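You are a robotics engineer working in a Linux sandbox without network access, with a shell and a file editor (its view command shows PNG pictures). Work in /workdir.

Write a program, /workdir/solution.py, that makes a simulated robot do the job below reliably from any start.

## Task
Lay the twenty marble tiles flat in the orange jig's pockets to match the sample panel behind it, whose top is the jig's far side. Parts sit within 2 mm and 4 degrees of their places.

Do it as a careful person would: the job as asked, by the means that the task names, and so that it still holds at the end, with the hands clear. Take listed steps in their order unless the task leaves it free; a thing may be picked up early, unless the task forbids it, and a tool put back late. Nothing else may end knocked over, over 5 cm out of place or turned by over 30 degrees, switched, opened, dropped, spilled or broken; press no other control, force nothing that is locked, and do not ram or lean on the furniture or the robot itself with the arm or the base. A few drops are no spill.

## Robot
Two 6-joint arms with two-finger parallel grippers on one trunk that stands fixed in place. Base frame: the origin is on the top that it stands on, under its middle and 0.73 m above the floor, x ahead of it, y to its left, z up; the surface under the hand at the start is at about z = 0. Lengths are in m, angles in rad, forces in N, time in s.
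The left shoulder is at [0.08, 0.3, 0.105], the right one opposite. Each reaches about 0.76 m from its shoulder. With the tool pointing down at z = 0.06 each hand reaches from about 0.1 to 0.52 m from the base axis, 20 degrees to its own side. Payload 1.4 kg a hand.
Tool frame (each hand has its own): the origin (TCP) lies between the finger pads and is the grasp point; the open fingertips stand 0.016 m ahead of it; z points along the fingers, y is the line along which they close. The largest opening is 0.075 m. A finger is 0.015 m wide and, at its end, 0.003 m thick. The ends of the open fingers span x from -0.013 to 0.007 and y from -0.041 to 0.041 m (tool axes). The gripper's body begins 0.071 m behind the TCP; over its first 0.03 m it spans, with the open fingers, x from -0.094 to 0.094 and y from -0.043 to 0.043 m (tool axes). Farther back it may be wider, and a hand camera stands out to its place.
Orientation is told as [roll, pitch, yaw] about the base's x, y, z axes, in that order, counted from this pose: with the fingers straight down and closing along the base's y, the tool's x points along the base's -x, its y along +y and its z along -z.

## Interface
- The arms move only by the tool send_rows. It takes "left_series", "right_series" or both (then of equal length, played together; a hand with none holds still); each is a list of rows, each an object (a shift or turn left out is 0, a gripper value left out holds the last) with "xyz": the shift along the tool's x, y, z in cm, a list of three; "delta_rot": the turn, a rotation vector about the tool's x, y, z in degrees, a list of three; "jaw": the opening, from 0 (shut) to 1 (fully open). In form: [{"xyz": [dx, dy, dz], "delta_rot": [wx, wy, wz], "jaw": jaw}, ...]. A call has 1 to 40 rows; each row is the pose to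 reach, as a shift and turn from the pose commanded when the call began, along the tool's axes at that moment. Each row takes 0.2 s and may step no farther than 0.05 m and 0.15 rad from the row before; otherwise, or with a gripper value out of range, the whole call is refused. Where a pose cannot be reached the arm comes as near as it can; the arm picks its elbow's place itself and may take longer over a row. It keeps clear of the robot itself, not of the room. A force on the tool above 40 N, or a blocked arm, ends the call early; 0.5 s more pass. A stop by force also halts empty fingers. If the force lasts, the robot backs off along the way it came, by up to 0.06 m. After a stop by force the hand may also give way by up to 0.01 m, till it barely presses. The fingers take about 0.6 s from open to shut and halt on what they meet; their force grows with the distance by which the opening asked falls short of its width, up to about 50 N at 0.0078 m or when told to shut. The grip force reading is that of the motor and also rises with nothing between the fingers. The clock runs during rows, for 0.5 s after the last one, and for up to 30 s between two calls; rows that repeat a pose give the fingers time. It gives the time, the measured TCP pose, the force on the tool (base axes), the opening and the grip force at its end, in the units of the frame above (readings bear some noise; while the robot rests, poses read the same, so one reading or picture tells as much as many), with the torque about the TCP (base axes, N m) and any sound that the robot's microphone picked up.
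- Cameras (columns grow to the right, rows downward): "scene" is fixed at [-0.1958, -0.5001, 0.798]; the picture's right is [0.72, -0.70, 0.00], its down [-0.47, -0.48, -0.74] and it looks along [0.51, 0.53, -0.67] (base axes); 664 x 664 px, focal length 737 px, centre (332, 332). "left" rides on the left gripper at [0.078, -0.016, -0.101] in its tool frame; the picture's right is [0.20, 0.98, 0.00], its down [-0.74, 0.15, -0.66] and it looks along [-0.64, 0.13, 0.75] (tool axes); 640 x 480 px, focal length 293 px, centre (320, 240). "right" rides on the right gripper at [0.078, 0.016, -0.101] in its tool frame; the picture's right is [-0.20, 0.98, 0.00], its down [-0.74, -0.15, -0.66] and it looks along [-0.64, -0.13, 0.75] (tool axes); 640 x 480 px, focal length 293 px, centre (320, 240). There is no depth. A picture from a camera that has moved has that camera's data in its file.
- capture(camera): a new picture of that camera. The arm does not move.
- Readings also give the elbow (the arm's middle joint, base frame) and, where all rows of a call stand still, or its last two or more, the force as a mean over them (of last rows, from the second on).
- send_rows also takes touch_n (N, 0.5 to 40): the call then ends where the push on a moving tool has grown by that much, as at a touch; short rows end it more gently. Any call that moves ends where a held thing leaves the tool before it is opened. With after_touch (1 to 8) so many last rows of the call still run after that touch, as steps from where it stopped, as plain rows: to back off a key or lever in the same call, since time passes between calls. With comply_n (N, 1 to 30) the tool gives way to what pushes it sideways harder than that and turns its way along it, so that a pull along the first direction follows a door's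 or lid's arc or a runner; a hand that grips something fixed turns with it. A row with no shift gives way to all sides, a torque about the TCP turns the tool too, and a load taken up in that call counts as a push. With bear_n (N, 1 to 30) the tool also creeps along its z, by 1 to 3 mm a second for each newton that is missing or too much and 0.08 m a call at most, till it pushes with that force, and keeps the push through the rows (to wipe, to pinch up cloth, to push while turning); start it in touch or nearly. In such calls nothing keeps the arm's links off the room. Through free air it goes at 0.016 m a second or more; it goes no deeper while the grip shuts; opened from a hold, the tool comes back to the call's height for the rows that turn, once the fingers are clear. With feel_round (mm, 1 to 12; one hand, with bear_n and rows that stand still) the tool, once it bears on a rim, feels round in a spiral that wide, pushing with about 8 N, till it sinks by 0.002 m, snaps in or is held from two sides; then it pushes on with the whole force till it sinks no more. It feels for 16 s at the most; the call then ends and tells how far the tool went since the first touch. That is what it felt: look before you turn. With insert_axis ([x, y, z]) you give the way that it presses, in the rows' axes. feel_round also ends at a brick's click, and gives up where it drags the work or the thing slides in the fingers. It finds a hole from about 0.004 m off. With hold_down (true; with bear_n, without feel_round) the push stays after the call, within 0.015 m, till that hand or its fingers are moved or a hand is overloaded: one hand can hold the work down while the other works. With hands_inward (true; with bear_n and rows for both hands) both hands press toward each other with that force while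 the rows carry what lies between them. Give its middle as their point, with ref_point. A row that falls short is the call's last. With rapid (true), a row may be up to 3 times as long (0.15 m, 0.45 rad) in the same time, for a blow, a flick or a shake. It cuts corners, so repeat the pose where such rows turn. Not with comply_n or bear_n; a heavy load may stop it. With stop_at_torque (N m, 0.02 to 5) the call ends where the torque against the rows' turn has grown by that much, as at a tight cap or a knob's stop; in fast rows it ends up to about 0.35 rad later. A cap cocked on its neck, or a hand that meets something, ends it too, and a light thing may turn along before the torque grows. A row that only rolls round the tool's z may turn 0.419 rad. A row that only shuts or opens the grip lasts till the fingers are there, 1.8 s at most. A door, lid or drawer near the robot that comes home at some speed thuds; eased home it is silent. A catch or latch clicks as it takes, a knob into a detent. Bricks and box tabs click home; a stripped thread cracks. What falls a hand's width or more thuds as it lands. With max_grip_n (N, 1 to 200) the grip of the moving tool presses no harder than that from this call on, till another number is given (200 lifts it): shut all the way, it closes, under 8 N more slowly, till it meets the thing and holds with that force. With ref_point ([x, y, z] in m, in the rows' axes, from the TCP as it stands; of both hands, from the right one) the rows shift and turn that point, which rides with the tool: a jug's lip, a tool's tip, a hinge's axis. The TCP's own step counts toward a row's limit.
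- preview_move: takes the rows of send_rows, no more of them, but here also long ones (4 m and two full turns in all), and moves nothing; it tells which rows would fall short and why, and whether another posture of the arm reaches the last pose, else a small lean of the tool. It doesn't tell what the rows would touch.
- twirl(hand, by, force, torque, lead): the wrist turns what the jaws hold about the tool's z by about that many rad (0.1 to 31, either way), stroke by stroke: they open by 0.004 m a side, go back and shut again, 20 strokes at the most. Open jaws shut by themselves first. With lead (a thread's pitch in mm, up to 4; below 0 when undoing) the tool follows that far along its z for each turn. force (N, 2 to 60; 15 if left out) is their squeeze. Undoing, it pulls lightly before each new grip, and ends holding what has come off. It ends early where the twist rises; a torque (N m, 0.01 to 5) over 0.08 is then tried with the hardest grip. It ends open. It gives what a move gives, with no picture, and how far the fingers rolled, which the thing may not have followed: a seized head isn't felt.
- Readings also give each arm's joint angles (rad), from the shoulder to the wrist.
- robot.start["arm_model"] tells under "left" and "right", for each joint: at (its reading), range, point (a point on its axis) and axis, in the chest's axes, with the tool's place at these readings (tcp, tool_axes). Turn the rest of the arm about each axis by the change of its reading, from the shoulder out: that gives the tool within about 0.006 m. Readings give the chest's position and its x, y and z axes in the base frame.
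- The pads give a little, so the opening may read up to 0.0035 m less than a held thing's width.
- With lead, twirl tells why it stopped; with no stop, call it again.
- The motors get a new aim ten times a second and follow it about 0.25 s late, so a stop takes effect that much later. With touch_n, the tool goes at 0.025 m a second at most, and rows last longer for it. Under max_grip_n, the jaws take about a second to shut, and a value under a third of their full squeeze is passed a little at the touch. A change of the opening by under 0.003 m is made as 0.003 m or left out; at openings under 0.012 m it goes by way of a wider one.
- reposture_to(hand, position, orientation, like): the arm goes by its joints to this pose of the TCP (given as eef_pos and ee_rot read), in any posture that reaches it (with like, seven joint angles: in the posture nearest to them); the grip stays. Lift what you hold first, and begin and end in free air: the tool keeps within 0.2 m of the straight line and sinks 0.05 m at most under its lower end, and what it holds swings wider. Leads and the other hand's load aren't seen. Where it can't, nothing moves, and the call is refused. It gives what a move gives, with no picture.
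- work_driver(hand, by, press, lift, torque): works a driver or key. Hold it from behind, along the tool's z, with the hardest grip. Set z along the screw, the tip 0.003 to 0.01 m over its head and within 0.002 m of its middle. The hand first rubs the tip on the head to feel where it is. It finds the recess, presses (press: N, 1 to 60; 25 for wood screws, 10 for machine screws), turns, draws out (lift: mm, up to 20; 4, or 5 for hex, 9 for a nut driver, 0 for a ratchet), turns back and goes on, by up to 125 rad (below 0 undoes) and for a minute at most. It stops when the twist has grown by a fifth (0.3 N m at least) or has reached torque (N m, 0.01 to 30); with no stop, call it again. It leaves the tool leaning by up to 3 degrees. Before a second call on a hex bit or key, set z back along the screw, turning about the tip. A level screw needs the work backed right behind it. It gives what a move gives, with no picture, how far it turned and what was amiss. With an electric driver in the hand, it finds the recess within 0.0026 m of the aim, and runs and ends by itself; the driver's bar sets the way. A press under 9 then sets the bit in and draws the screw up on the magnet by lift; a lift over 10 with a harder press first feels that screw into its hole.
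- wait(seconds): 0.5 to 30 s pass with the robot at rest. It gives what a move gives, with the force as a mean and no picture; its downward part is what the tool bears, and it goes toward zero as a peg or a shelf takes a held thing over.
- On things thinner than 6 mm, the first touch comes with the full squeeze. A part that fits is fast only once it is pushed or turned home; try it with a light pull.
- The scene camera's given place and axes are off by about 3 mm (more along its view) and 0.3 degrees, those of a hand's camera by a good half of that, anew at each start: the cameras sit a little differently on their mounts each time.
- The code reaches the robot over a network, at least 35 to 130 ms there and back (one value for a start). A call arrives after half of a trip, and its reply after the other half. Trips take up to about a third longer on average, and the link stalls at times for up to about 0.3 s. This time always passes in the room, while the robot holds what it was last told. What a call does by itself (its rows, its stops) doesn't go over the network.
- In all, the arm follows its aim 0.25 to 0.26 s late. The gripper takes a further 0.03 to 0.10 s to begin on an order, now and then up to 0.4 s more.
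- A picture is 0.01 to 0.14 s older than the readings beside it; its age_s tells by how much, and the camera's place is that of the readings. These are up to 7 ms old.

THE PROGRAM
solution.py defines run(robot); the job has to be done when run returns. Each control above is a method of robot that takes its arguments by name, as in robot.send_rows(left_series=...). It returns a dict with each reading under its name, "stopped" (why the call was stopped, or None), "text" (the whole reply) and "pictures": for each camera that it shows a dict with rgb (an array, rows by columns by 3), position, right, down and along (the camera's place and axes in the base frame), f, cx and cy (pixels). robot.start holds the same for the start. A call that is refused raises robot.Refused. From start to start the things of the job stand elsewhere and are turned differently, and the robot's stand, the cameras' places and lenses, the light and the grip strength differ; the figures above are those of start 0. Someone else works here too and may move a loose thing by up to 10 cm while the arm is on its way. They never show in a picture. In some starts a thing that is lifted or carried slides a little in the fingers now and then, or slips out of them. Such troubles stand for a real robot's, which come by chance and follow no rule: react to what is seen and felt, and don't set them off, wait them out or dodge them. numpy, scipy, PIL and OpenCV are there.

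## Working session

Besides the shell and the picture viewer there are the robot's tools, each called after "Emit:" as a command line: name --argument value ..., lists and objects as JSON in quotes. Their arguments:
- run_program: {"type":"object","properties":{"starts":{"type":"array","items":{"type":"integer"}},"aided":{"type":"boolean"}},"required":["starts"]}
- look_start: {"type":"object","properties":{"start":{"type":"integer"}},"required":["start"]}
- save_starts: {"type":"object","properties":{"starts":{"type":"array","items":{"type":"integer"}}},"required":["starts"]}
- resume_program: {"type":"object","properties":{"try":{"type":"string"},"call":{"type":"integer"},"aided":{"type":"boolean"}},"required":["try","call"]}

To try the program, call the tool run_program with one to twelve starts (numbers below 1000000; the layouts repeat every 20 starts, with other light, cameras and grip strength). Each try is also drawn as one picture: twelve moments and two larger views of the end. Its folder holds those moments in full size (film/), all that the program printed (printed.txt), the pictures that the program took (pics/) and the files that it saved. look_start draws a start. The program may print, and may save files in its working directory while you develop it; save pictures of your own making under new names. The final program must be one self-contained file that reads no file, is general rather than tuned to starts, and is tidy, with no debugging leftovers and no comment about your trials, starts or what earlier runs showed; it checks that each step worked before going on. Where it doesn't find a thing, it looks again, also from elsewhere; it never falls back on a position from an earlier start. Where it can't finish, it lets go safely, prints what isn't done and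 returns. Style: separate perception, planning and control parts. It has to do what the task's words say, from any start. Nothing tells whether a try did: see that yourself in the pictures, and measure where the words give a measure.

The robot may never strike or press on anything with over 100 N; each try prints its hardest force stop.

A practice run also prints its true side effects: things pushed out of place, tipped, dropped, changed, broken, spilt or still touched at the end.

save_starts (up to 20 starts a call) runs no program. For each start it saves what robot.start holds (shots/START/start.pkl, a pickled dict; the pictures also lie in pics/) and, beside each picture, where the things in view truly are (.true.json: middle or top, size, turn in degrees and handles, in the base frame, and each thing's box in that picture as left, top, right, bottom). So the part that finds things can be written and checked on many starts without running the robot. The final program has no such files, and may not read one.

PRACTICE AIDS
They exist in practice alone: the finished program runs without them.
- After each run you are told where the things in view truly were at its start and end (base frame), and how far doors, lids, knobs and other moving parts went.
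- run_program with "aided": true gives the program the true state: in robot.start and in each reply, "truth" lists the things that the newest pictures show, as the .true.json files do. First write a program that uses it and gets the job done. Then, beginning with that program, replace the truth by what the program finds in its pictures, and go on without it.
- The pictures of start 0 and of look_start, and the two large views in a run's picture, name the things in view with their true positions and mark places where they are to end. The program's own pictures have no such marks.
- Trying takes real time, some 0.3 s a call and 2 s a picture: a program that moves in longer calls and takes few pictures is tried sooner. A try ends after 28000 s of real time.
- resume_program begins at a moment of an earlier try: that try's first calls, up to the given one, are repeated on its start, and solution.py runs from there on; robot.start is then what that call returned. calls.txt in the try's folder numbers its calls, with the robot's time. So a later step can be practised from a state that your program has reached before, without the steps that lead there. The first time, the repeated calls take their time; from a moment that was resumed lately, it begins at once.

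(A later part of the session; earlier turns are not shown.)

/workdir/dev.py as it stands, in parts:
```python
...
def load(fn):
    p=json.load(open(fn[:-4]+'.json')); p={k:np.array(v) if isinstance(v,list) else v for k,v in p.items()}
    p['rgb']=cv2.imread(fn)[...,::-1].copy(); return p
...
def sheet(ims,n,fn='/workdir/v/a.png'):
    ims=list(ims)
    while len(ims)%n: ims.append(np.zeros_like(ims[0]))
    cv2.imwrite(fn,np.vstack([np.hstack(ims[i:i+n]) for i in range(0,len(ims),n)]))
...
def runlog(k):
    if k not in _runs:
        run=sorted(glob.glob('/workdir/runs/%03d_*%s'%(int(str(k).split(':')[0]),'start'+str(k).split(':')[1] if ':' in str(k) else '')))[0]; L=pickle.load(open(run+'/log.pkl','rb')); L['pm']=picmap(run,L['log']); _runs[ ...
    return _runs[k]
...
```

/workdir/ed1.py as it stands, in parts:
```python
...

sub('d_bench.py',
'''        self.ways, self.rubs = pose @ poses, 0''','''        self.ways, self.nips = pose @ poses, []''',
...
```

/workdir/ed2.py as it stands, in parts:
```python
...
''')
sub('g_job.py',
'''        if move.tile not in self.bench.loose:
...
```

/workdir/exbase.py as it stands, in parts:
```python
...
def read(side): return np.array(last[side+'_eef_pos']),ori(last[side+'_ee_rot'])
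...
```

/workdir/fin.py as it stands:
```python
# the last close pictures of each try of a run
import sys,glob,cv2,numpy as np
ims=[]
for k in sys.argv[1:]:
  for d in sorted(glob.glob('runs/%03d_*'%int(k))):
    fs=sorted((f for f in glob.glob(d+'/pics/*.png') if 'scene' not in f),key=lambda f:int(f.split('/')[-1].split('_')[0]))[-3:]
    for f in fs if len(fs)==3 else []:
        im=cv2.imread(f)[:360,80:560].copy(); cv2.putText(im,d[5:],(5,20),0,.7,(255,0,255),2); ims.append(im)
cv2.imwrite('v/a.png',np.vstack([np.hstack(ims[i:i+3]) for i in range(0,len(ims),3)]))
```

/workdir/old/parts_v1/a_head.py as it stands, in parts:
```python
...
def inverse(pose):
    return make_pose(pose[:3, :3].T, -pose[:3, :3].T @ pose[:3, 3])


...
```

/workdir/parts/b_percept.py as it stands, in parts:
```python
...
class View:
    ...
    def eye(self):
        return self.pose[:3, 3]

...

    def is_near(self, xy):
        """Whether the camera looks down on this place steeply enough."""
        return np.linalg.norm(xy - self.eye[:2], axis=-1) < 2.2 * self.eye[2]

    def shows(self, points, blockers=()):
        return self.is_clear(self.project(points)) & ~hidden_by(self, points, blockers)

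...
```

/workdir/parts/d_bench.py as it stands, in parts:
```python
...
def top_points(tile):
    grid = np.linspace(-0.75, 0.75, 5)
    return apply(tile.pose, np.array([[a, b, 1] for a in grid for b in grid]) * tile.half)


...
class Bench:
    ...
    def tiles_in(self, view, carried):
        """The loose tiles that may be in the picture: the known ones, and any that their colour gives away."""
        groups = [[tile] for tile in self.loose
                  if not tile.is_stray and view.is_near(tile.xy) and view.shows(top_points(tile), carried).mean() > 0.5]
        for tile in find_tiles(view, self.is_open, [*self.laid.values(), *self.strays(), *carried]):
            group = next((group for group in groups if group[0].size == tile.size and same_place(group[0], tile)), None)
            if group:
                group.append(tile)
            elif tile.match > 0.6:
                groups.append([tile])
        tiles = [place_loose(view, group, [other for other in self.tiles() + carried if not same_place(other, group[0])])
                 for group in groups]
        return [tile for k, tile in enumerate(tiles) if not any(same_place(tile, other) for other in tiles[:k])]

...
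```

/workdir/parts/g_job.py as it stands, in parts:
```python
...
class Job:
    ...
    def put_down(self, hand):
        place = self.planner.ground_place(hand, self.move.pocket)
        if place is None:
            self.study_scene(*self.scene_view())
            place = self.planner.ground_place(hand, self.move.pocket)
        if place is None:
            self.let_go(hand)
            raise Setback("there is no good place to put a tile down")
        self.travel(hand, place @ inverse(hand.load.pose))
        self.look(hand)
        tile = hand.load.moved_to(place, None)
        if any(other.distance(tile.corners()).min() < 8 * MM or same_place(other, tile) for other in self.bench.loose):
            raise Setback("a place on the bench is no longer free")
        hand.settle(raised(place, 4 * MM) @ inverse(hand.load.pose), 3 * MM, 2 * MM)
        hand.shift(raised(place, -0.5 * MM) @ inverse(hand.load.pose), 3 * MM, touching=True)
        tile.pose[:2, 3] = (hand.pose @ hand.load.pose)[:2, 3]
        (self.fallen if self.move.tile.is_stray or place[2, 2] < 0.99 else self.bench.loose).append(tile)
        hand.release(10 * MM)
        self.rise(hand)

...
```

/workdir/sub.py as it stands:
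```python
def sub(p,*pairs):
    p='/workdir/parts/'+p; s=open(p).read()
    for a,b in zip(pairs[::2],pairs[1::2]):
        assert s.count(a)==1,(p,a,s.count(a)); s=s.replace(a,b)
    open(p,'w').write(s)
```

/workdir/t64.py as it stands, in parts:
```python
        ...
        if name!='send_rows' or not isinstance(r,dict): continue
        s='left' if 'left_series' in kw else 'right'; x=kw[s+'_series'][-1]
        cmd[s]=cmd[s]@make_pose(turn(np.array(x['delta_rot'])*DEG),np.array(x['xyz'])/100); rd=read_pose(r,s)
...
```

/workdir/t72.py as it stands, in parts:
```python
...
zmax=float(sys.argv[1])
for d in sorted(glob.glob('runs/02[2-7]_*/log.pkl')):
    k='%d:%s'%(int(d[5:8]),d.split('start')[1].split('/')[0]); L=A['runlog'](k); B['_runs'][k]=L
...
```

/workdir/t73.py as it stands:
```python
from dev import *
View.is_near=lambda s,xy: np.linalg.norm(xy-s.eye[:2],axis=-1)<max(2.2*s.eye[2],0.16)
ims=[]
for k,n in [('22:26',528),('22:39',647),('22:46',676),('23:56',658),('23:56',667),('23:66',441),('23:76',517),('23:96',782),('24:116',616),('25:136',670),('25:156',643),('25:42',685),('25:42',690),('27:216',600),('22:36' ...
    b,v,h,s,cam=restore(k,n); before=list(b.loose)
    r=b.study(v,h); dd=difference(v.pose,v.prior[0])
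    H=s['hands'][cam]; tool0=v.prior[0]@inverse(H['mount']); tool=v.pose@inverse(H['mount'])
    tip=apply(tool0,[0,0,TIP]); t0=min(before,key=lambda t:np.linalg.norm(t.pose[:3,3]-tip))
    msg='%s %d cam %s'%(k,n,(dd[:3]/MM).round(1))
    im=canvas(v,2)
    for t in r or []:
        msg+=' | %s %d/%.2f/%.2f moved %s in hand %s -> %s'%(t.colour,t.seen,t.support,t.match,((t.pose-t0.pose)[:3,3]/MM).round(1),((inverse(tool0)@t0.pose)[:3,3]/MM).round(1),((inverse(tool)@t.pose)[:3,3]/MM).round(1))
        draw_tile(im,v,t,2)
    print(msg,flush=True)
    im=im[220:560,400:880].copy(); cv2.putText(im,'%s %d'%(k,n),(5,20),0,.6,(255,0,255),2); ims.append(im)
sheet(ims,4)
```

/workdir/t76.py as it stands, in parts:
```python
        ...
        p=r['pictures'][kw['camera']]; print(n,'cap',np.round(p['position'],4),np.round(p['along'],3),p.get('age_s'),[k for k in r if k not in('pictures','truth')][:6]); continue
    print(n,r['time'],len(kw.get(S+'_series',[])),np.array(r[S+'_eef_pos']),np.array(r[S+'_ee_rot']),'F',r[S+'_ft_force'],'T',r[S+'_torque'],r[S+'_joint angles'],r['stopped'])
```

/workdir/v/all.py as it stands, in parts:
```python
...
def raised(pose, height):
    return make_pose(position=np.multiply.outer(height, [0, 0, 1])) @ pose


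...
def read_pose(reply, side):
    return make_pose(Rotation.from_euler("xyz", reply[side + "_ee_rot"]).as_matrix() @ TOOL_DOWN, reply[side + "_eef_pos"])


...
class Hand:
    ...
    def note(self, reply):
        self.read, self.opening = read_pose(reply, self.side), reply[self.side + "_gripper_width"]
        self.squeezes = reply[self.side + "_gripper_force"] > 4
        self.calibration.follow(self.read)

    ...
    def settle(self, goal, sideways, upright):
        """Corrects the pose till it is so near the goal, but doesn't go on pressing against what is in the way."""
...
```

```bash
cd /workdir && python - <<'E'
from sub import sub
sub('b_percept.py','''    def is_near(self, xy):
        """Whether the camera looks down on this place steeply enough."""
        return np.linalg.norm(xy - self.eye[:2], axis=-1) < 2.2 * self.eye[2]
''','''    def is_near(self, xy, radius=0.0):
        """Whether the camera looks down on this place steeply enough, or is within this radius of it."""
        return np.linalg.norm(xy - self.eye[:2], axis=-1) < max(2.2 * self.eye[2], radius)
''')
sub('d_bench.py','''                  if not tile.is_stray and view.is_near(tile.xy) and view.shows(top_points(tile), carried).mean() > 0.5]''',
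'''                  if not tile.is_stray and view.is_near(tile.xy, 0.16) and view.shows(top_points(tile), carried).mean() > 0.5]''')
sub('g_job.py','hand.settle(raised(place, 4 * MM) @ inverse(hand.load.pose), 3 * MM, 2 * MM)','hand.settle(raised(place, 11 * MM) @ inverse(hand.load.pose), 3 * MM, 2.5 * MM)')
E
sed -i '/^View.is_near=/d' t73.py; timeout 300 python t73.py | cut -c1-150; grep -h -B5 "SETBACK the fingers didn't" runs/02[2-7]_*/printed.txt | grep -v doubt | cut -c1-150 | head -80; grep -c "SETBACK the fingers didn't" runs/02[2-7]_*/printed.txt | grep -v :0
```

```text
22:26 528 cam [ 0.1  0.  -0.8] | red 64/0.81/0.40 moved [-1.2 -0.1 -0. ] in hand [ 1.2 -0.4 15.9] -> [ 2.2 -0.1 14.9]
22:39 647 cam [ 0.4 -0.2 -0.6] | yellow 64/0.67/0.38 moved [-1.1  2.1  0. ] in hand [-0.4 -0.4 13.3] -> [ 0.5  1.7 11.7]
22:46 676 cam [ 0.5  0.2 -1.2] | red 61/0.85/0.35 moved [-0.7 -1.   0. ] in hand [-1.7  0.5 15.7] -> [-1.1 -0.4 14. ]
23:56 658 cam [-0.  -0.1 -0.6] | yellow 57/0.93/0.57 moved [-0.5 -0.3 -0. ] in hand [ 2.1 -0.  16.6] -> [ 2.8 -0.  16.3]
23:56 667 cam [ 0.2  0.1 -0.8] | yellow 55/0.93/0.57 moved [3.2 1.8 0. ] in hand [-1.4 -0.3 16.3] -> [-3.8  0.1 18.5]
23:66 441 cam [-0.1 -0.   0.1] | red 59/0.85/0.41 moved [-0.5  1.1 -0. ] in hand [-0.5 -0.3 15. ] -> [-0.1  0.8 14.9]
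23:76 517 cam [ 0.1  0.  -0.8] | yellow 57/0.96/0.59 moved [-2.1 -1.4  0.1] in hand [ 0.7  0.  17.1] -> [ 2.5 -0.4 15.1]
23:96 782 cam [ 0.6  0.3 -1.4] | yellow 57/0.75/0.42 moved [-3.1 -2.1 -0. ] in hand [-1.6 -0.4 16.1] -> [ 1.2 -1.  12.5]
24:116 616 cam [-0.2 -0.1 -0. ] | yellow 59/0.97/0.58 moved [-0.6 -0.1 -0. ] in hand [-0.8  0.1 15.4] -> [-0.2  0.3 15.4]
25:136 670 cam [ 0.1  0.  -0.2] | yellow 58/0.88/0.53 moved [-2.8  0.5  0. ] in hand [ 1.2  0.6 16.8] -> [ 2.9  2.2 15. ]
25:156 643 cam [ 0.8  0.4 -1.4] | yellow 59/0.86/0.54 moved [-0.9 -3.2  0. ] in hand [ 0.1  0.2 15.6] -> [ 1.7 -2.3 12.9]
25:42 685 cam [ 0.4 -0.1 -0.8] | red 57/0.95/0.55 moved [-1.1  0.7  0. ] in hand [-0.2 -0.6 15.8] -> [ 0.6  0.1 14.2]
25:42 690 cam [ 0.8 -0.3 -1.6] | red 58/0.84/0.45 moved [-0.7  0.6 -0. ] in hand [ 0.4 -0.  16.7] -> [ 0.8  1.  14.6]
27:216 600 cam [ 0.5  0.2 -1.3] | yellow 59/0.97/0.54 moved [-2.   0.4  0. ] in hand [ 1.4 -1.2 15.9] -> [ 2.6  0.1 13.9]
22:36 741 cam [-0.2 -0.1 -0.1]
27:216 542 cam [0.1 0.  0. ]
[588 940s]    look inn [-0.3, -0.2, 0.2, -0.1, -0.0, 0.0] jig 879/0.99 meas 0 loose 3 
[588 940s]   laid 17 seating 3.8 [0.4, 0.4, 0.0, 0.0, 0.0, 0.0]
[588 940s] PICK left white [57, 27, 15] [0.315, -0.134, 0.007] yaw 75 tilt 0 w 57 tilt 15 rim True pocket 1
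[591 954s]    look inn [-0.7, 0.7, -0.4, -0.1, -0.1, -0.0] jig 422/0.98 meas 1 loose 3 
[595 958s]    look inn [1.0, 0.8, -0.1, -0.1, 0.3, -0.1] jig 362/0.93 meas 1 loose 3 
[598 966s] SETBACK the fingers didn't get hold of a white tile
--
[420 692s]    look inn [-0.2, -0.6, 0.0, 0.3, -0.2, -0.1] jig 159/0.94 meas 1 loose 4 
[427 699s]    look inn [-0.3, -1.3, -1.2, 0.3, -0.2, -0.1] jig 155/0.90 meas 1 loose 4 
[431 704s] SETBACK the fingers didn't get hold of a white tile
--
[180 345s]    look inn [-0.7, -0.2, 0.3, 0.1, -0.0, -0.1] jig 472/0.96 meas 1 loose 13 
[180 345s] PICK left white [57, 27, 15] [0.505, 0.277, 0.007] yaw 88 tilt 0 w 27 tilt 0 rim True pocket 1
[182 350s]    look inn [0.2, 0.2, -0.8, -0.1, 0.2, -0.0] jig 0/0.00 meas 2 loose 13 
[186 354s]    look inn [0.2, -0.6, 0.3, 0.2, -0.0, -0.0] jig 0/0.00 meas 1 loose 13 
[193 360s]    look inn [0.0, -0.2, -0.8, 0.1, 0.0, -0.0] jig 0/0.00 meas 1 loose 13 
[196 366s] SETBACK the fingers didn't get hold of a white tile
--
[420 683s] PICK right white [57, 27, 15] [0.278, -0.285, 0.007] yaw 88 tilt 0 w 27 tilt 0 rim True pocket 17
[422 687s]    look inn [-0.4, 0.6, -2.7, 0.1, -0.3, -0.0] jig 448/0.98 meas 1 loose 6 
[425 690s]    look inn [-0.0, 0.1, -0.2, -0.0, -0.0, -0.0] jig 448/0.98 meas 1 loose 6 
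[428 696s] SETBACK the fingers didn't get hold of a white tile
--
[232 421s]    look inn [-0.3, -0.3, 0.4, 0.1, -0.1, -0.0] jig 0/0.00 meas 2 loose 12 
[240 428s]    look inn [-0.4, -0.2, -0.3, 0.1, -0.2, -0.0] jig 0/0.00 meas 2 loose 12 
[242 433s] SETBACK the fingers didn't get hold of a yellow tile
--
[364 642s]    look inn [-0.2, -0.1, 0.5, 0.0, -0.1, 0.0] jig 32/1.00 meas 1 loose 9 
[372 650s]    look inn [-0.4, -0.1, -0.0, 0.0, -0.1, 0.0] jig 32/1.00 meas 1 loose 9 
[374 657s] SETBACK the fingers didn't get hold of a white tile
runs/022_start36/printed.txt:1
runs/023_start47/printed.txt:1
runs/023_start56/printed.txt:2
runs/024_start58/printed.txt:1
runs/025_start42/printed.txt:1
```

```bash
cd /workdir && cat > t77.py <<'E'
from dev import *
import re
ims=[]
for d in sorted(glob.glob('runs/02[2-7]_*/log.pkl')):
    k='%d:%s'%(int(d[5:8]),d.split('start')[1].split('/')[0])
    txt=open(d.replace('log.pkl','printed.txt')).read().split('\n')
    for i,l in enumerate(txt):
        if "SETBACK the fingers didn't" in l:
            n=int(l[1:].split()[0]); L=runlog(k); print('==',k,n)
            for m in range(n-4,n+1):
                name,kw,r=L['log'][m-1]
                if name=='capture': print('  cap'); continue
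                S='left' if 'left_series' in kw else 'right'
                print('  ',m,r['time'],kw[S+'_series'][-1].get('jaw'),r[S+'_gripper_width'],r[S+'_gripper_force'],r[S+'_eef_pos'],r[S+'_ft_force'],[x for x in r if 'sound' in x or 'heard' in x])
            print('\n'.join('     '+x[:140] for x in txt[i+2:i+5]))
            caps=sorted(L['pm']); a=max(c for c in caps if c<=n); b=min(c for c in caps if c>n)
            for c in(a,b):
                im=cv2.imread(L['pm'][c])[60:340,120:520].copy(); cv2.putText(im,'%s %d'%(k,c),(5,20),0,.6,(255,0,255),2); ims.append(im)
sheet(ims,4)
E
python t77.py
```

```text
== 22:36 598
   594 957.9 None 0.0708 0.0 [0.3105, -0.1445, 0.0333] [0.3, -1.4, -1.1] []
  cap
   596 959.2 None 0.0708 0.1 [0.3087, -0.1467, 0.0356] [-0.1, -1.9, 0.4] []
   597 964.3 0.0 0.0 12.7 [0.3087, -0.1465, 0.0402] [0.1, 0.0, 0.9] []
   598 965.5 0.9466666666666668 0.0705 0.0 [0.3081, -0.1483, 0.0408] [0.2, 0.6, 0.2] []
     [598 966s] PICK left white [57, 27, 15] [0.316, -0.134, 0.007] yaw 75 tilt 0 w 27 tilt 15 rim True pocket 1
     [601 972s]    look inn [0.0, 0.1, -0.3, -0.1, 0.0, -0.0] jig 0/0.00 meas 1 loose 3 
     [604 975s]    look inn [-0.6, 0.1, 1.1, 0.3, 0.2, 0.0] jig 71/1.00 meas 1 loose 3 
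== 23:47 431
  cap
   428 699.7 None 0.0416 0.1 [0.3765, -0.1023, 0.0276] [0.5, -0.3, 0.1] []
   429 700.5 None 0.0416 0.0 [0.3774, -0.102, 0.0291] [0.6, 1.1, 0.2] []
   430 703.1 0.0 0.0 25.2 [0.3785, -0.1008, 0.0315] [0.2, 0.3, 0.0] []
   431 704.2 0.5466666666666667 0.0412 0.1 [0.3785, -0.101, 0.0314] [0.8, -0.8, -0.6] []
     [431 704s] PICK right white [57, 27, 15] [0.378, -0.105, 0.007] yaw 95 tilt 0 w 57 tilt 0 rim True pocket 18
     [434 710s]    look inn [1.2, 1.5, 0.0, -0.0, 0.1, -0.1] jig 74/0.82 meas 1 loose 4 
     [434 710s]      doubt 16:+1.5
== 23:56 196
   192 360.5 None 0.0406 0.0 [0.5119, 0.2794, 0.0296] [3.3, 1.4, -0.2] []
  cap
   194 361.9 None 0.0406 0.1 [0.5117, 0.2787, 0.0307] [-0.7, -0.1, -0.7] []
   195 364.9 0.0 0.0 14.2 [0.5112, 0.2782, 0.0352] [-0.6, -0.1, -0.3] []
   196 366.1 0.5466666666666667 0.0409 0.2 [0.5123, 0.2785, 0.0355] [-0.8, -0.3, 0.0] []
     [196 366s] PICK left white [57, 27, 15] [0.505, 0.277, 0.007] yaw 87 tilt 0 w 27 tilt 0 rim True pocket 1
     [199 376s]    look inn [0.2, 1.0, -1.8, -0.5, 0.2, 0.0] jig 69/0.93 meas 1 loose 13 
     [202 379s]    look inn [0.1, 0.4, -0.5, -0.2, -0.0, 0.1] jig 65/0.94 meas 1 loose 13 
== 23:56 428
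   424 690.4 None 0.0422 0.1 [0.2817, -0.2842, 0.0292] [-1.2, 0.1, -0.4] []
  cap
   426 691.5 None 0.0422 0.0 [0.2834, -0.2836, 0.0305] [0.6, 0.5, 0.9] []
   427 694.7 0.0 0.001 0.2 [0.2826, -0.2845, 0.0315] [0.5, 0.0, 0.1] []
   428 695.7 0.5466666666666667 0.041 0.1 [0.2829, -0.2846, 0.0315] [0.7, -0.6, -0.5] []
     [428 696s] PICK right green [57, 27, 15] [0.37, -0.141, 0.007] yaw 91 tilt 0 w 27 tilt 5 rim True pocket 6
     [431 700s]    look inn [0.5, 1.1, 2.1, -0.3, 0.0, 0.1] jig 182/0.94 meas 2 loose 6 
     [431 700s]      doubt 16:+0.9
== 24:58 242
   238 427.5 None 0.0414 0.1 [0.4823, 0.1926, 0.0263] [3.0, -0.7, -0.5] []
   239 428.4 None 0.0414 0.0 [0.4827, 0.1946, 0.028] [1.0, -0.5, 0.6] []
  cap
   241 431.7 0.0 0.0 0.0 [0.4836, 0.1942, 0.0325] [-0.4, 0.6, -0.1] []
   242 432.8 0.5466666666666667 0.0412 0.1 [0.4848, 0.1936, 0.0324] [0.1, -0.5, -0.1] []
     [242 433s] PICK left green [57, 27, 15] [0.337, 0.351, 0.007] yaw 84 tilt 0 w 27 tilt 0 rim True pocket 11
     [245 441s]    look inn [0.0, 0.7, 0.3, -0.3, 0.0, 0.0] jig 0/0.00 meas 2 loose 12 
     [245 441s]      doubt 13:+0.7
== 25:42 374
   370 649.2 0.0 0.0563 16.0 [0.2577, -0.1586, 0.0365] [0.4, -1.1, 0.0] []
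   371 650.0 0.9466666666666668 0.0714 0.1 [0.2589, -0.1584, 0.0352] [-0.3, -0.8, 0.4] []
  cap
   373 655.8 0.0 0.0 0.1 [0.2595, -0.1585, 0.0386] [0.3, -0.7, 0.2] []
   374 657.0 0.9466666666666668 0.071 0.1 [0.2599, -0.1594, 0.0387] [0.3, -0.9, 0.5] []
     [374 657s] PICK left green [57, 27, 15] [0.143, 0.428, 0.007] yaw 56 tilt 0 w 57 tilt 5 rim True pocket 13
     [377 666s]    look inn [-0.3, 0.2, 0.8, -0.0, -0.1, 0.0] jig 32/1.00 meas 1 loose 9 
     [377 666s]      doubt 11:+1.6
```

```bash
cd /workdir && cat parts/[a-y]_*.py > solution.py && cp solution.py v/final_030.py && diff v/final_026.py solution.py; awk 'length>130' solution.py | head
```

```text
394,396c394,396
<     def is_near(self, xy):
<         """Whether the camera looks down on this place steeply enough."""
<         return np.linalg.norm(xy - self.eye[:2], axis=-1) < 2.2 * self.eye[2]
---
>     def is_near(self, xy, radius=0.0):
>         """Whether the camera looks down on this place steeply enough, or is within this radius of it."""
>         return np.linalg.norm(xy - self.eye[:2], axis=-1) < max(2.2 * self.eye[2], radius)
1334a1335
>         far = [tile for tile in self.laid.values() if tile not in laid]
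1340c1341
<             fit(view, radii, self.jig, laid, held, self.loose, rigid=True)
---
>             fit(view, radii, self.jig, laid, held, self.loose + far, rigid=True)
1343c1344
<             fit(view, (2.5, 1.5, 1.5), self.jig, tiles + laid, held, unseen)
---
>             fit(view, (2.5, 1.5, 1.5), self.jig, tiles + laid, held, unseen + far)
1362c1363
<                   if not tile.is_stray and view.is_near(tile.xy) and view.shows(top_points(tile), carried).mean() > 0.5]
---
>                   if not tile.is_stray and view.is_near(tile.xy, 0.16) and view.shows(top_points(tile), carried).mean() > 0.5]
2262c2263
<         hand.settle(raised(place, 4 * MM) @ inverse(hand.load.pose), 3 * MM, 2 * MM)
---
>         hand.settle(raised(place, 11 * MM) @ inverse(hand.load.pose), 3 * MM, 2.5 * MM)
```

Emit:
run_program --starts '[236,226,207,50,51,52]'

```text
start 236: the program ran to its end; ended at 1071 s after 717 calls; force stops 0; side effects: none; picture: runs/030_start236/film.png
truly, at the start (base frame, m): white marble tile middle [0.144, -0.053, 0.008], turned -100.0 degrees; white marble tile middle [0.36, -0.244, 0.008], turned -100.0 degrees; green marble tile middle [0.306, 0.333, 0.008], turned -104.0 degrees; green marble tile middle [0.206, -0.135, 0.008], turned -72.0 degrees; red marble square middle [0.388, 0.423, 0.008], turned 77.0 degrees; white marble tile middle [0.249, 0.258, 0.008], turned -89.0 degrees; yellow marble square middle [0.676, -0.118, 0.008], turned -75.0 degrees; green marble tile middle [0.384, 0.357, 0.008], turned -88.0 degrees; white marble tile middle [0.285, -0.283, 0.008], turned -92.0 degrees; green marble tile middle [0.154, 0.316, 0.008], turned -65.0 degrees; green marble tile middle [0.348, 0.236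, 0.008], turned -99.0 degrees; green marble tile middle [0.378, -0.138, 0.008], turned -89.0 degrees; white marble tile middle [0.323, -0.135, 0.008], turned -105.0 degrees; white marble tile middle [0.494, -0.157, 0.008], turned -37.0 degrees; yellow marble square middle [0.273, 0.431, 0.008], turned 175.0 degrees; green marble tile middle [0.196, 0.162, 0.008], turned -114.0 degrees
truly, at the end (base frame, m): white marble tile middle [0.424, 0.081, 0.016], turned -90.0 degrees; white marble tile middle [0.332, -0.01, 0.016], turned -90.0 degrees; green marble tile middle [0.318, 0.125, 0.016], turned 180.0 degrees; green marble tile middle [0.377, -0.025, 0.016], turned 0.0 degrees; red marble square middle [0.393, 0.095, 0.016], turned 0.0 degrees; white marble tile middle [0.363, 0.11, 0.016], turned 91.0 degrees; yellow marble square middle [0.394, 0.005, 0.016], turned 0.0 degrees; green marble tile middle [0.409, 0.035, 0.016], turned 180.0 degrees; white marble tile middle [0.288, -0.025, 0.016], turned -179.0 degrees; green marble tile middle [0.363, 0.02, 0.016], turned 90.0 degrees; green marble tile middle [0.288, 0.064, 0.016], turned 180.0 degrees; green marble tile middle [0.424, -0.01, 0.016], turned -90.0 degrees; white marble tile middle [0.272, 0.02, 0.016], turned -90.0 degrees; white marble tile middle [0.317, 0.035, 0.016], turned 0.0 degrees; yellow marble square middle [0.302, 0.095, 0.016], turned 180.0 degrees; green marble tile middle [0.273, 0.111, 0.016], turned 90.0 degrees
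Setback: a yellow tile slipped out of the fingers
Setback: the fingers didn't get hold of a green tile
All twenty tiles lie in their pockets.

start 226: the program ran to its end; ended at 1060 s after 652 calls; force stops 0; side effects: none; picture: runs/030_start226/film.png
truly, at the start (base frame, m): white marble tile middle [0.216, -0.086, 0.008], turned -62.0 degrees; white marble tile middle [0.364, -0.219, 0.008], turned -90.0 degrees; green marble tile middle [0.311, 0.315, 0.008], turned -98.0 degrees; green marble tile middle [0.308, -0.224, 0.008], turned -91.0 degrees; red marble square middle [0.679, 0.236, 0.008], turned -167.0 degrees; white marble tile middle [0.218, 0.18, 0.008], turned -115.0 degrees; yellow marble square middle [0.6, -0.125, 0.008], turned 164.0 degrees; green marble tile middle [0.369, 0.337, 0.008], turned -83.0 degrees; white marble tile middle [0.108, -0.167, 0.008], turned 132.0 degrees; green marble tile middle [0.192, 0.3, 0.008], turned -76.0 degrees; green marble tile middle [0.366, 0.262, 0.008], turned -85.0 degrees; green marble tile middle [0.363, -0.125, 0.008], turned -92.0 degrees; white marble tile middle [0.3, -0.122, 0.008], turned -112.0 degrees; white marble tile middle [0.514, -0.193, 0.008], turned -77.0 degrees; yellow marble square middle [0.495, 0.334, 0.008], turned 0.0 degrees; green marble tile middle [0.29, 0.221, 0.008], turned -93.0 degrees
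truly, at the end (base frame, m): white marble tile middle [0.378, 0.064, 0.016], turned 0.0 degrees; white marble tile middle [0.287, -0.025, 0.016], turned -180.0 degrees; green marble tile middle [0.333, 0.08, 0.016], turned 89.0 degrees; green marble tile middle [0.379, -0.025, 0.016], turned 0.0 degrees; red marble square middle [0.392, 0.095, 0.016], turned 180.0 degrees; white marble tile middle [0.364, 0.11, 0.016], turned 90.0 degrees; yellow marble square middle [0.393, 0.004, 0.016], turned 0.0 degrees; green marble tile middle [0.319, 0.125, 0.016], turned -180.0 degrees; white marble tile middle [0.273, 0.02, 0.016], turned 90.0 degrees; green marble tile middle [0.272, 0.11, 0.016], turned 90.0 degrees; green marble tile middle [0.408, 0.035, 0.016], turned -180.0 degrees; green marble tile middle [0.362, 0.02, 0.016], turned -90.0 degrees; white marble tile middle [0.424, 0.08, 0.016], turned -90.0 degrees; white marble tile middle [0.333, -0.01, 0.016], turned 90.0 degrees; yellow marble square middle [0.304, 0.095, 0.016], turned 180.0 degrees; green marble tile middle [0.288, 0.066, 0.016], turned 180.0 degrees
Setback: the fingers didn't get hold of a white tile
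Setback: a green tile slipped out of the fingers
All twenty tiles lie in their pockets.

start 207: the program ran to its end; ended at 941 s after 566 calls; force stops 0; side effects: none; picture: runs/030_start207/film.png
truly, at the start (base frame, m): white marble tile middle [0.159, -0.072, 0.008], turned -104.0 degrees; white marble tile middle [0.3, -0.205, 0.008], turned -94.0 degrees; green marble tile middle [0.254, 0.401, 0.008], turned -106.0 degrees; green marble tile middle [0.245, -0.228, 0.008], turned -101.0 degrees; red marble square middle [0.146, 0.116, 0.008], turned -94.0 degrees; white marble tile middle [0.154, 0.285, 0.008], turned -67.0 degrees; yellow marble square middle [0.039, -0.162, 0.008], turned -45.0 degrees; green marble tile middle [0.328, 0.375, 0.008], turned -91.0 degrees; white marble tile middle [0.077, -0.078, 0.008], turned -71.0 degrees; green marble tile middle [0.204, 0.424, 0.008], turned -92.0 degrees; green marble tile middle [0.296, 0.297, 0.008], turned -90.0 degrees; green marble tile middle [0.331, -0.097, 0.008], turned -85.0 degrees; white marble tile middle [0.267, -0.082, 0.008], turned -95.0 degrees; white marble tile middle [0.445, -0.086, 0.008], turned -150.0 degrees; yellow marble square middle [0.413, 0.444, 0.008], turned -24.0 degrees; green marble tile middle [0.215, 0.289, 0.008], turned -81.0 degrees
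truly, at the end (base frame, m): white marble tile middle [0.268, 0.084, 0.016], turned 0.0 degrees; white marble tile middle [0.238, 0.024, 0.016], turned -180.0 degrees; green marble tile middle [0.268, 0.176, 0.016], turned 180.0 degrees; green marble tile middle [0.374, 0.04, 0.016], turned -90.0 degrees; red marble square middle [0.253, 0.055, 0.016], turned -91.0 degrees; white marble tile middle [0.313, 0.161, 0.016], turned 90.0 degrees; yellow marble square middle [0.253, 0.145, 0.016], turned -91.0 degrees; green marble tile middle [0.283, 0.13, 0.016], turned 90.0 degrees; white marble tile middle [0.373, 0.13, 0.016], turned -90.0 degrees; green marble tile middle [0.222, 0.16, 0.016], turned 90.0 degrees; green marble tile middle [0.313, 0.07, 0.016], turned 90.0 degrees; green marble tile middle [0.328, 0.025, 0.016], turned -179.0 degrees; white marble tile middle [0.328, 0.114, 0.016], turned -180.0 degrees; white marble tile middle [0.283, 0.039, 0.016], turned 90.0 degrees; yellow marble square middle [0.342, 0.056, 0.016], turned -90.0 degrees; green marble tile middle [0.238, 0.114, 0.016], turned 0.0 degrees
All twenty tiles lie in their pockets.

start 50: the program ran to its end; ended at 1229 s after 741 calls; force stops 0; side effects: none; picture: runs/030_start50/film.png
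truly, at the start (base frame, m): white marble tile middle [0.144, 0.115, 0.008], turned 87.0 degrees; white marble tile middle [0.376, -0.021, 0.008], turned -88.0 degrees; green marble tile middle [0.288, 0.532, 0.008], turned -109.0 degrees; green marble tile middle [0.295, -0.032, 0.008], turned -46.0 degrees; red marble square middle [0.384, 0.667, 0.008], turned -91.0 degrees; white marble tile middle [0.13, 0.397, 0.008], turned -139.0 degrees; yellow marble square middle [0.255, -0.101, 0.008], turned 79.0 degrees; green marble tile middle [0.246, 0.418, 0.008], turned -89.0 degrees; white marble tile middle [0.19, -0.028, 0.008], turned -102.0 degrees; green marble tile middle [0.193, 0.548, 0.008], turned -94.0 degrees; green marble tile middle [0.348, 0.465, 0.008], turned -91.0 degrees; green marble tile middle [0.371, 0.074, 0.008], turned -84.0 degrees; white marble tile middle [0.256, 0.101, 0.008], turned -100.0 degrees; white marble tile middle [0.556, 0.056, 0.008], turned -78.0 degrees; yellow marble square middle [0.513, 0.415, 0.008], turned -163.0 degrees; green marble tile middle [0.295, 0.441, 0.008], turned -93.0 degrees
truly, at the end (base frame, m): white marble tile middle [0.272, 0.22, 0.016], turned 90.0 degrees; white marble tile middle [0.334, 0.189, 0.016], turned -90.0 degrees; green marble tile middle [0.318, 0.325, 0.016], turned -180.0 degrees; green marble tile middle [0.377, 0.175, 0.016], turned 0.0 degrees; red marble square middle [0.393, 0.294, 0.016], turned -90.0 degrees; white marble tile middle [0.363, 0.31, 0.016], turned -90.0 degrees; yellow marble square middle [0.393, 0.205, 0.016], turned 90.0 degrees; green marble tile middle [0.287, 0.265, 0.016], turned -180.0 degrees; white marble tile middle [0.288, 0.175,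 0.016], turned 0.0 degrees; green marble tile middle [0.272, 0.309, 0.016], turned -90.0 degrees; green marble tile middle [0.362, 0.22, 0.016], turned -90.0 degrees; green marble tile middle [0.424, 0.19, 0.016], turned -90.0 degrees; white marble tile middle [0.318, 0.236, 0.016], turned 0.0 degrees; white marble tile middle [0.424, 0.28, 0.016], turned 90.0 degrees; yellow marble square middle [0.303, 0.294, 0.016], turned -180.0 degrees; green marble tile middle [0.333, 0.28, 0.016], turned -89.0 degrees
Setback: the fingers didn't get hold of a white tile
Setback: the fingers didn't get hold of a white tile
Setback: the fingers didn't get hold of a white tile
Setback: a white tile isn't where it was
All twenty tiles lie in their pockets.

start 51: the program ran to its end; ended at 921 s after 593 calls; force stops 0; side effects: none; picture: runs/030_start51/film.png
truly, at the start (base frame, m): white marble tile middle [0.179, 0.138, 0.008], turned -117.0 degrees; white marble tile middle [0.366, -0.072, 0.008], turned -81.0 degrees; green marble tile middle [0.292, 0.542, 0.008], turned -102.0 degrees; green marble tile middle [0.17, 0.006, 0.008], turned -97.0 degrees; red marble square middle [0.186, 0.388, 0.008], turned -78.0 degrees; white marble tile middle [0.144, 0.44, 0.008], turned -176.0 degrees; yellow marble square middle [0.1, -0.079, 0.008], turned -96.0 degrees; green marble tile middle [0.352, 0.559, 0.008], turned -112.0 degrees; white marble tile middle [0.101, 0.019, 0.008], turned -80.0 degrees; green marble tile middle [0.226, 0.479, 0.008], turned 171.0 degrees; green marble tile middle [0.368, 0.443, 0.008], turned -96.0 degrees; green marble tile middle [0.356, 0.074, 0.008], turned -76.0 degrees; white marble tile middle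 [0.275, 0.038, 0.008], turned -82.0 degrees; white marble tile middle [0.464, -0.018, 0.008], turned -73.0 degrees; yellow marble square middle [0.239, 0.567, 0.008], turned 101.0 degrees; green marble tile middle [0.284, 0.415, 0.008], turned -101.0 degrees
truly, at the end (base frame, m): white marble tile middle [0.273, 0.221, 0.016], turned -90.0 degrees; white marble tile middle [0.333, 0.19, 0.016], turned -90.0 degrees; green marble tile middle [0.318, 0.326, 0.016], turned -180.0 degrees; green marble tile middle [0.378, 0.175, 0.016], turned 0.0 degrees; red marble square middle [0.302, 0.206, 0.016], turned -90.0 degrees; white marble tile middle [0.318, 0.235, 0.016], turned 180.0 degrees; yellow marble square middle [0.393, 0.205, 0.016], turned -90.0 degrees; green marble tile middle [0.333, 0.28, 0.016], turned -90.0 degrees; white marble tile middle [0.287, 0.175, 0.016], turned 0.0 degrees; green marble tile middle [0.273, 0.31, 0.016], turned 90.0 degrees; green marble tile middle [0.363, 0.22, 0.016], turned -90.0 degrees; green marble tile middle [0.424, 0.19, 0.016], turned -90.0 degrees; white marble tile middle [0.363, 0.311, 0.016], turned 90.0 degrees; white marble tile middle [0.378, 0.265, 0.016], turned 0.0 degrees; yellow marble square middle [0.303, 0.295, 0.016], turned 90.0 degrees; green marble tile middle [0.288, 0.264, 0.016], turned -180.0 degrees
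Setback: a white tile slipped out of the fingers
Setback: a yellow tile isn't where it was
All twenty tiles lie in their pockets.

start 52: the program ran to its end; ended at 1106 s after 700 calls; force stops 0; side effects: none; picture: runs/030_start52/film.png
truly, at the start (base frame, m): white marble tile middle [0.177, -0.055, 0.008], turned -102.0 degrees; white marble tile middle [0.354, -0.149, 0.008], turned -106.0 degrees; green marble tile middle [0.345, 0.484, 0.008], turned -84.0 degrees; green marble tile middle [0.301, -0.175, 0.008], turned -85.0 degrees; red marble square middle [0.188, 0.369, 0.008], turned -130.0 degrees; white marble tile middle [0.177, 0.275, 0.008], turned -179.0 degrees; yellow marble square middle [0.453, 0.008, 0.008], turned -41.0 degrees; green marble tile middle [0.322, 0.42, 0.008], turned 7.0 degrees; white marble tile middle [0.223, -0.166, 0.008], turned -114.0 degrees; green marble tile middle [0.232, 0.468, 0.008], turned -104.0 degrees; green marble tile middle [0.246, 0.343, 0.008], turned -81.0 degrees; green marble tile middle [0.369, -0.031, 0.008], turned -84.0 degrees; white marble tile middle [0.159, 0.062, 0.008], turned 107.0 degrees; white marble tile middle [0.446, -0.169, 0.008], turned -91.0 degrees; yellow marble square middle [0.493, 0.243, 0.008], turned 148.0 degrees; green marble tile middle [0.378, 0.339, 0.008], turned -82.0 degrees
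truly, at the end (base frame, m): white marble tile middle [0.318, 0.135, 0.016], turned 0.0 degrees; white marble tile middle [0.288, 0.075, 0.016], turned -180.0 degrees; green marble tile middle [0.318, 0.225, 0.016], turned -180.0 degrees; green marble tile middle [0.378, 0.075, 0.016], turned -179.0 degrees; red marble square middle [0.393, 0.195, 0.016], turned 179.0 degrees; white marble tile middle [0.363, 0.21, 0.016], turned -90.0 degrees; yellow marble square middle [0.393, 0.104, 0.016], turned -90.0 degrees; green marble tile middle [0.333, 0.18, 0.016], turned 90.0 degrees; white marble tile middle [0.273, 0.119, 0.016], turned -90.0 degrees; green marble tile middle [0.272, 0.209, 0.016], turned -90.0 degrees; green marble tile middle [0.288, 0.166, 0.016], turned 180.0 degrees; green marble tile middle [0.423, 0.09, 0.016], turned -90.0 degrees; white marble tile middle [0.378, 0.166, 0.016], turned 0.0 degrees; white marble tile middle [0.333, 0.089, 0.016], turned -90.0 degrees; yellow marble square middle [0.303, 0.195, 0.016], turned 180.0 degrees; green marble tile middle [0.362, 0.12, 0.016], turned 90.0 degrees
Setback: a white tile slipped out of the fingers
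All twenty tiles lie in their pockets.
```

```bash
cd /workdir && python fin.py 030 && cp v/a.png v/fin030.png; cat > t78.py <<'E'
# calls that look like a missed grip in a run without log: a long closing call
import sys,glob,cv2,numpy as np
d=sys.argv[1]
C=[l.split() for l in open(d+'/calls.txt')]
fs=sorted((f for f in glob.glob(d+'/pics/*.png') if not f.split('/')[-1].startswith('000')),key=lambda f:int(f.split('/')[-1].split('_')[0]))
caps=[i for i,c in enumerate(C) if c[3]=='capture']; pm=dict(zip(caps,fs))
t=[float(c[1]) for c in C]
for i in range(2,len(C)-2):
    if C[i][3]=='send_rows' and t[i]-t[i-1]>2.3 and C[i+1][3]=='send_rows' and 0.9<t[i+1]-t[i]<1.35 and t[i+2]-t[i+1]>2.2:
        a=max(c for c in caps if c<i); print(i+1,t[i-1:i+4],pm[a])
E
python t78.py runs/030_start50
```

```text
311 [515.4, 518.4, 519.5, 521.7, 525.8] runs/030_start50/pics/347_left.png
```

View /workdir/v/fin030.png

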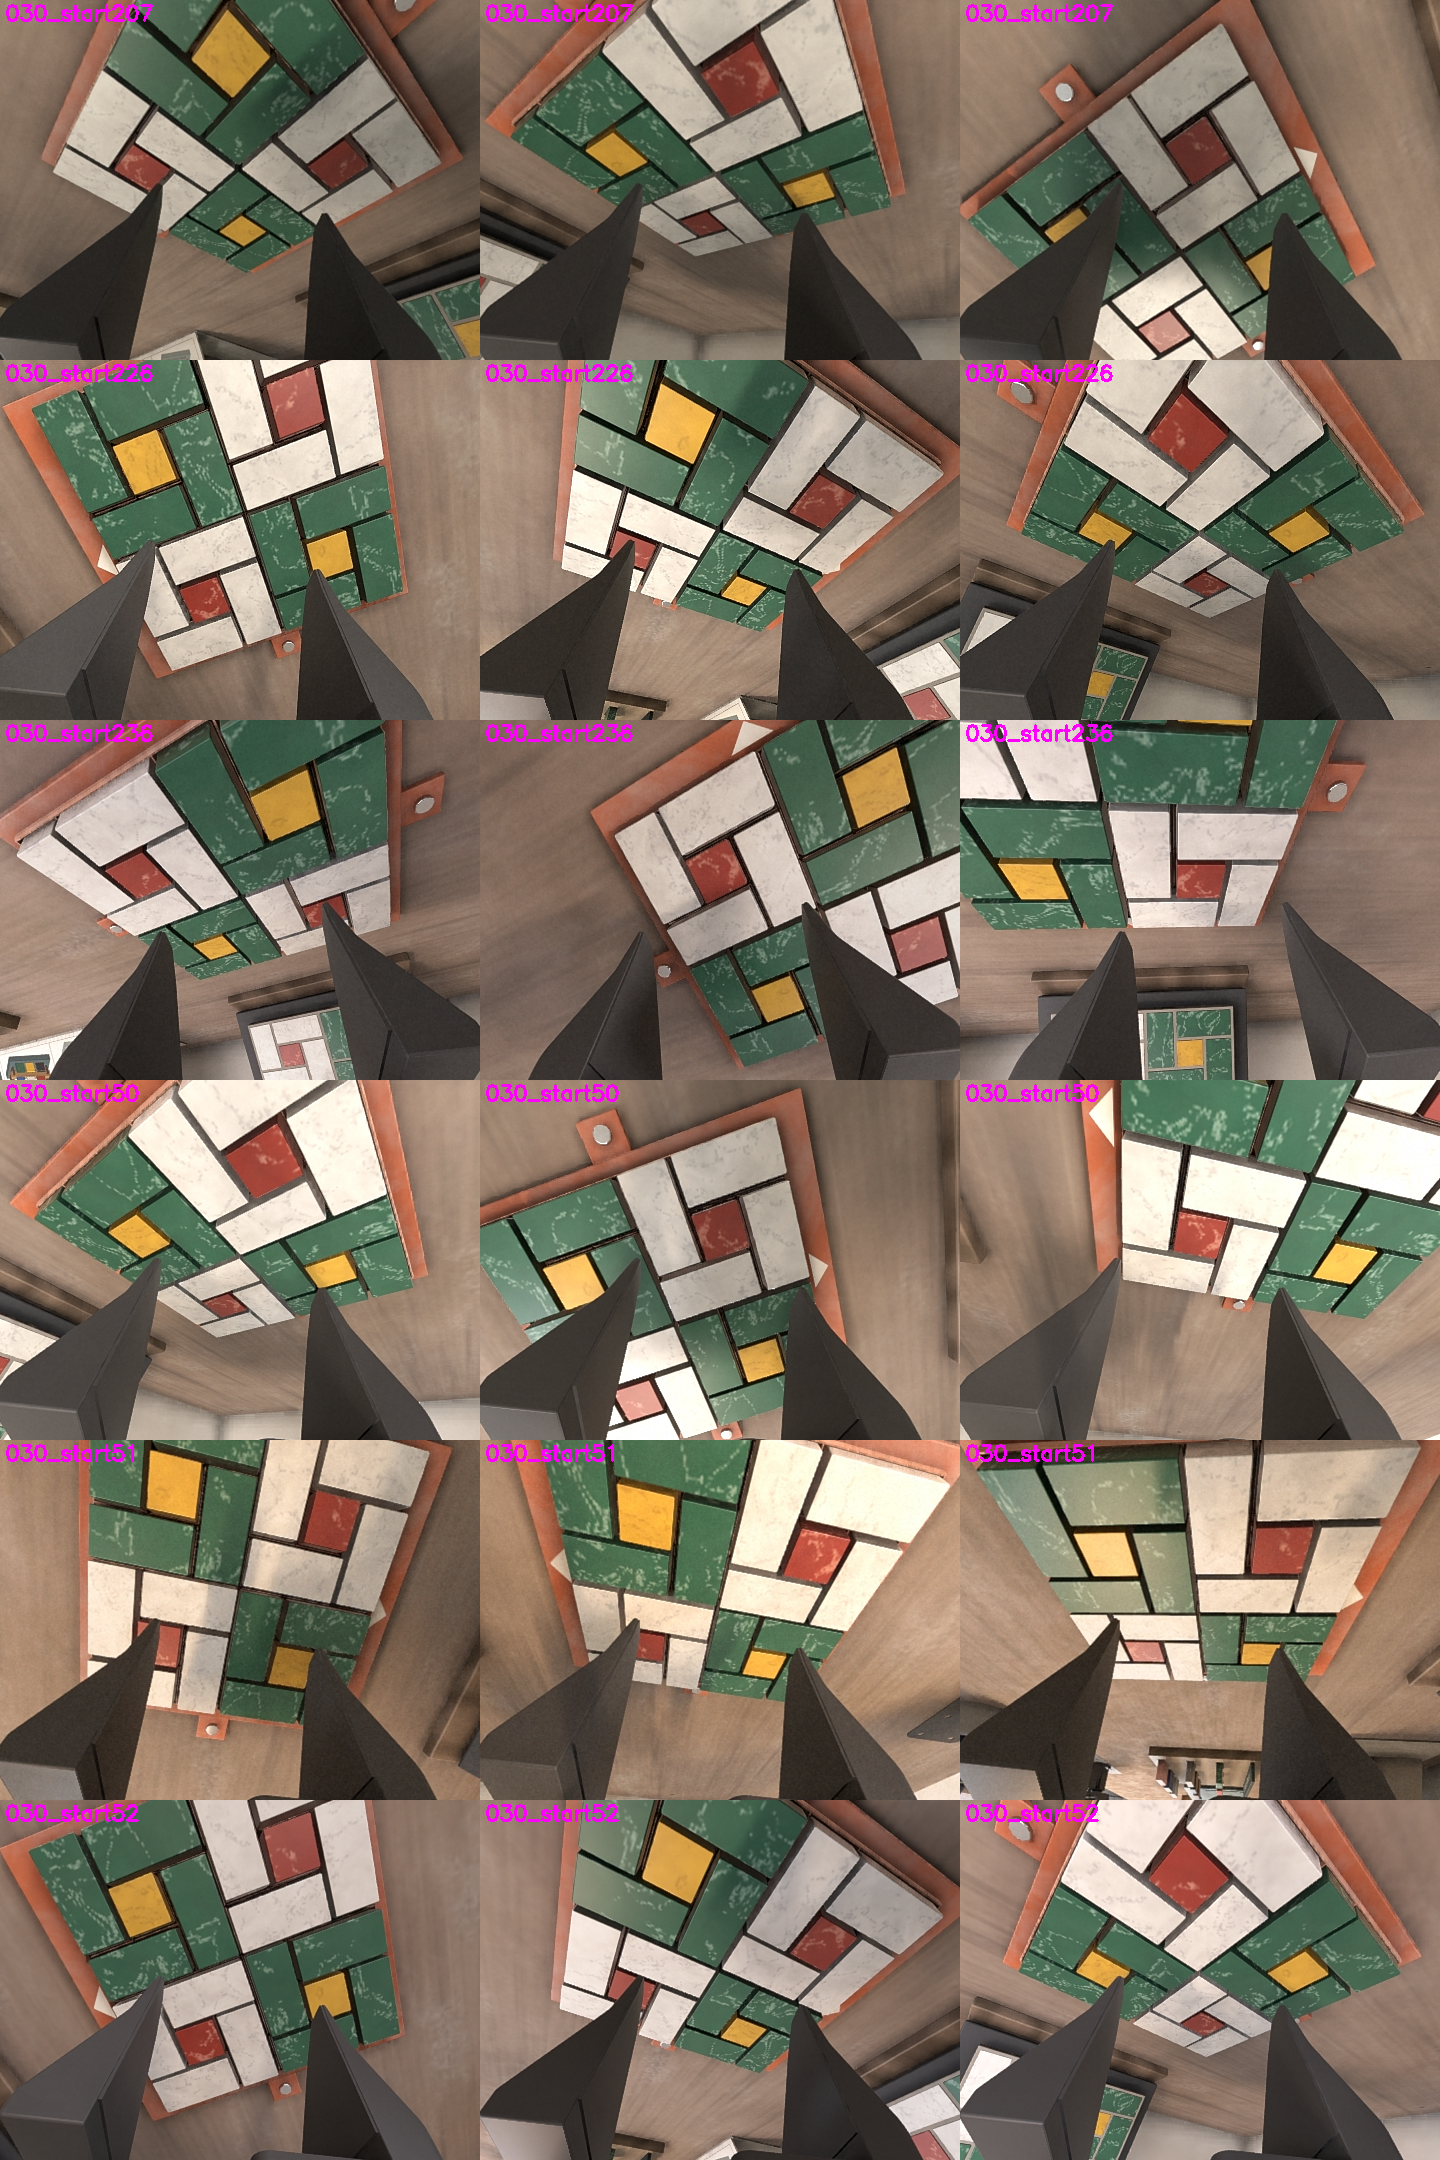

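```bash
cd /workdir && cat > t79.py <<'E'
import sys,glob,cv2,numpy as np
d,a,b=sys.argv[1],int(sys.argv[2]),int(sys.argv[3])
fs=[f for f in sorted(glob.glob(d+'/pics/*.png'),key=lambda f:int(f.split('/')[-1].split('_')[0])) if a<=int(f.split('/')[-1].split('_')[0])<=b and 'scene' not in f]
ims=[]
for f in fs:
    im=cv2.resize(cv2.imread(f)[100:300,200:440],(160,133)); cv2.putText(im,f.split('/')[-1][:5],(2,12),0,.45,(255,0,255),1); ims.append(im)
while len(ims)%12: ims.append(ims[0]*0)
cv2.imwrite('v/a.png',np.vstack([np.hstack(ims[i:i+12]) for i in range(0,len(ims),12)]))
E
python t79.py runs/030_start50 0 999
```

```text
(no output)
```

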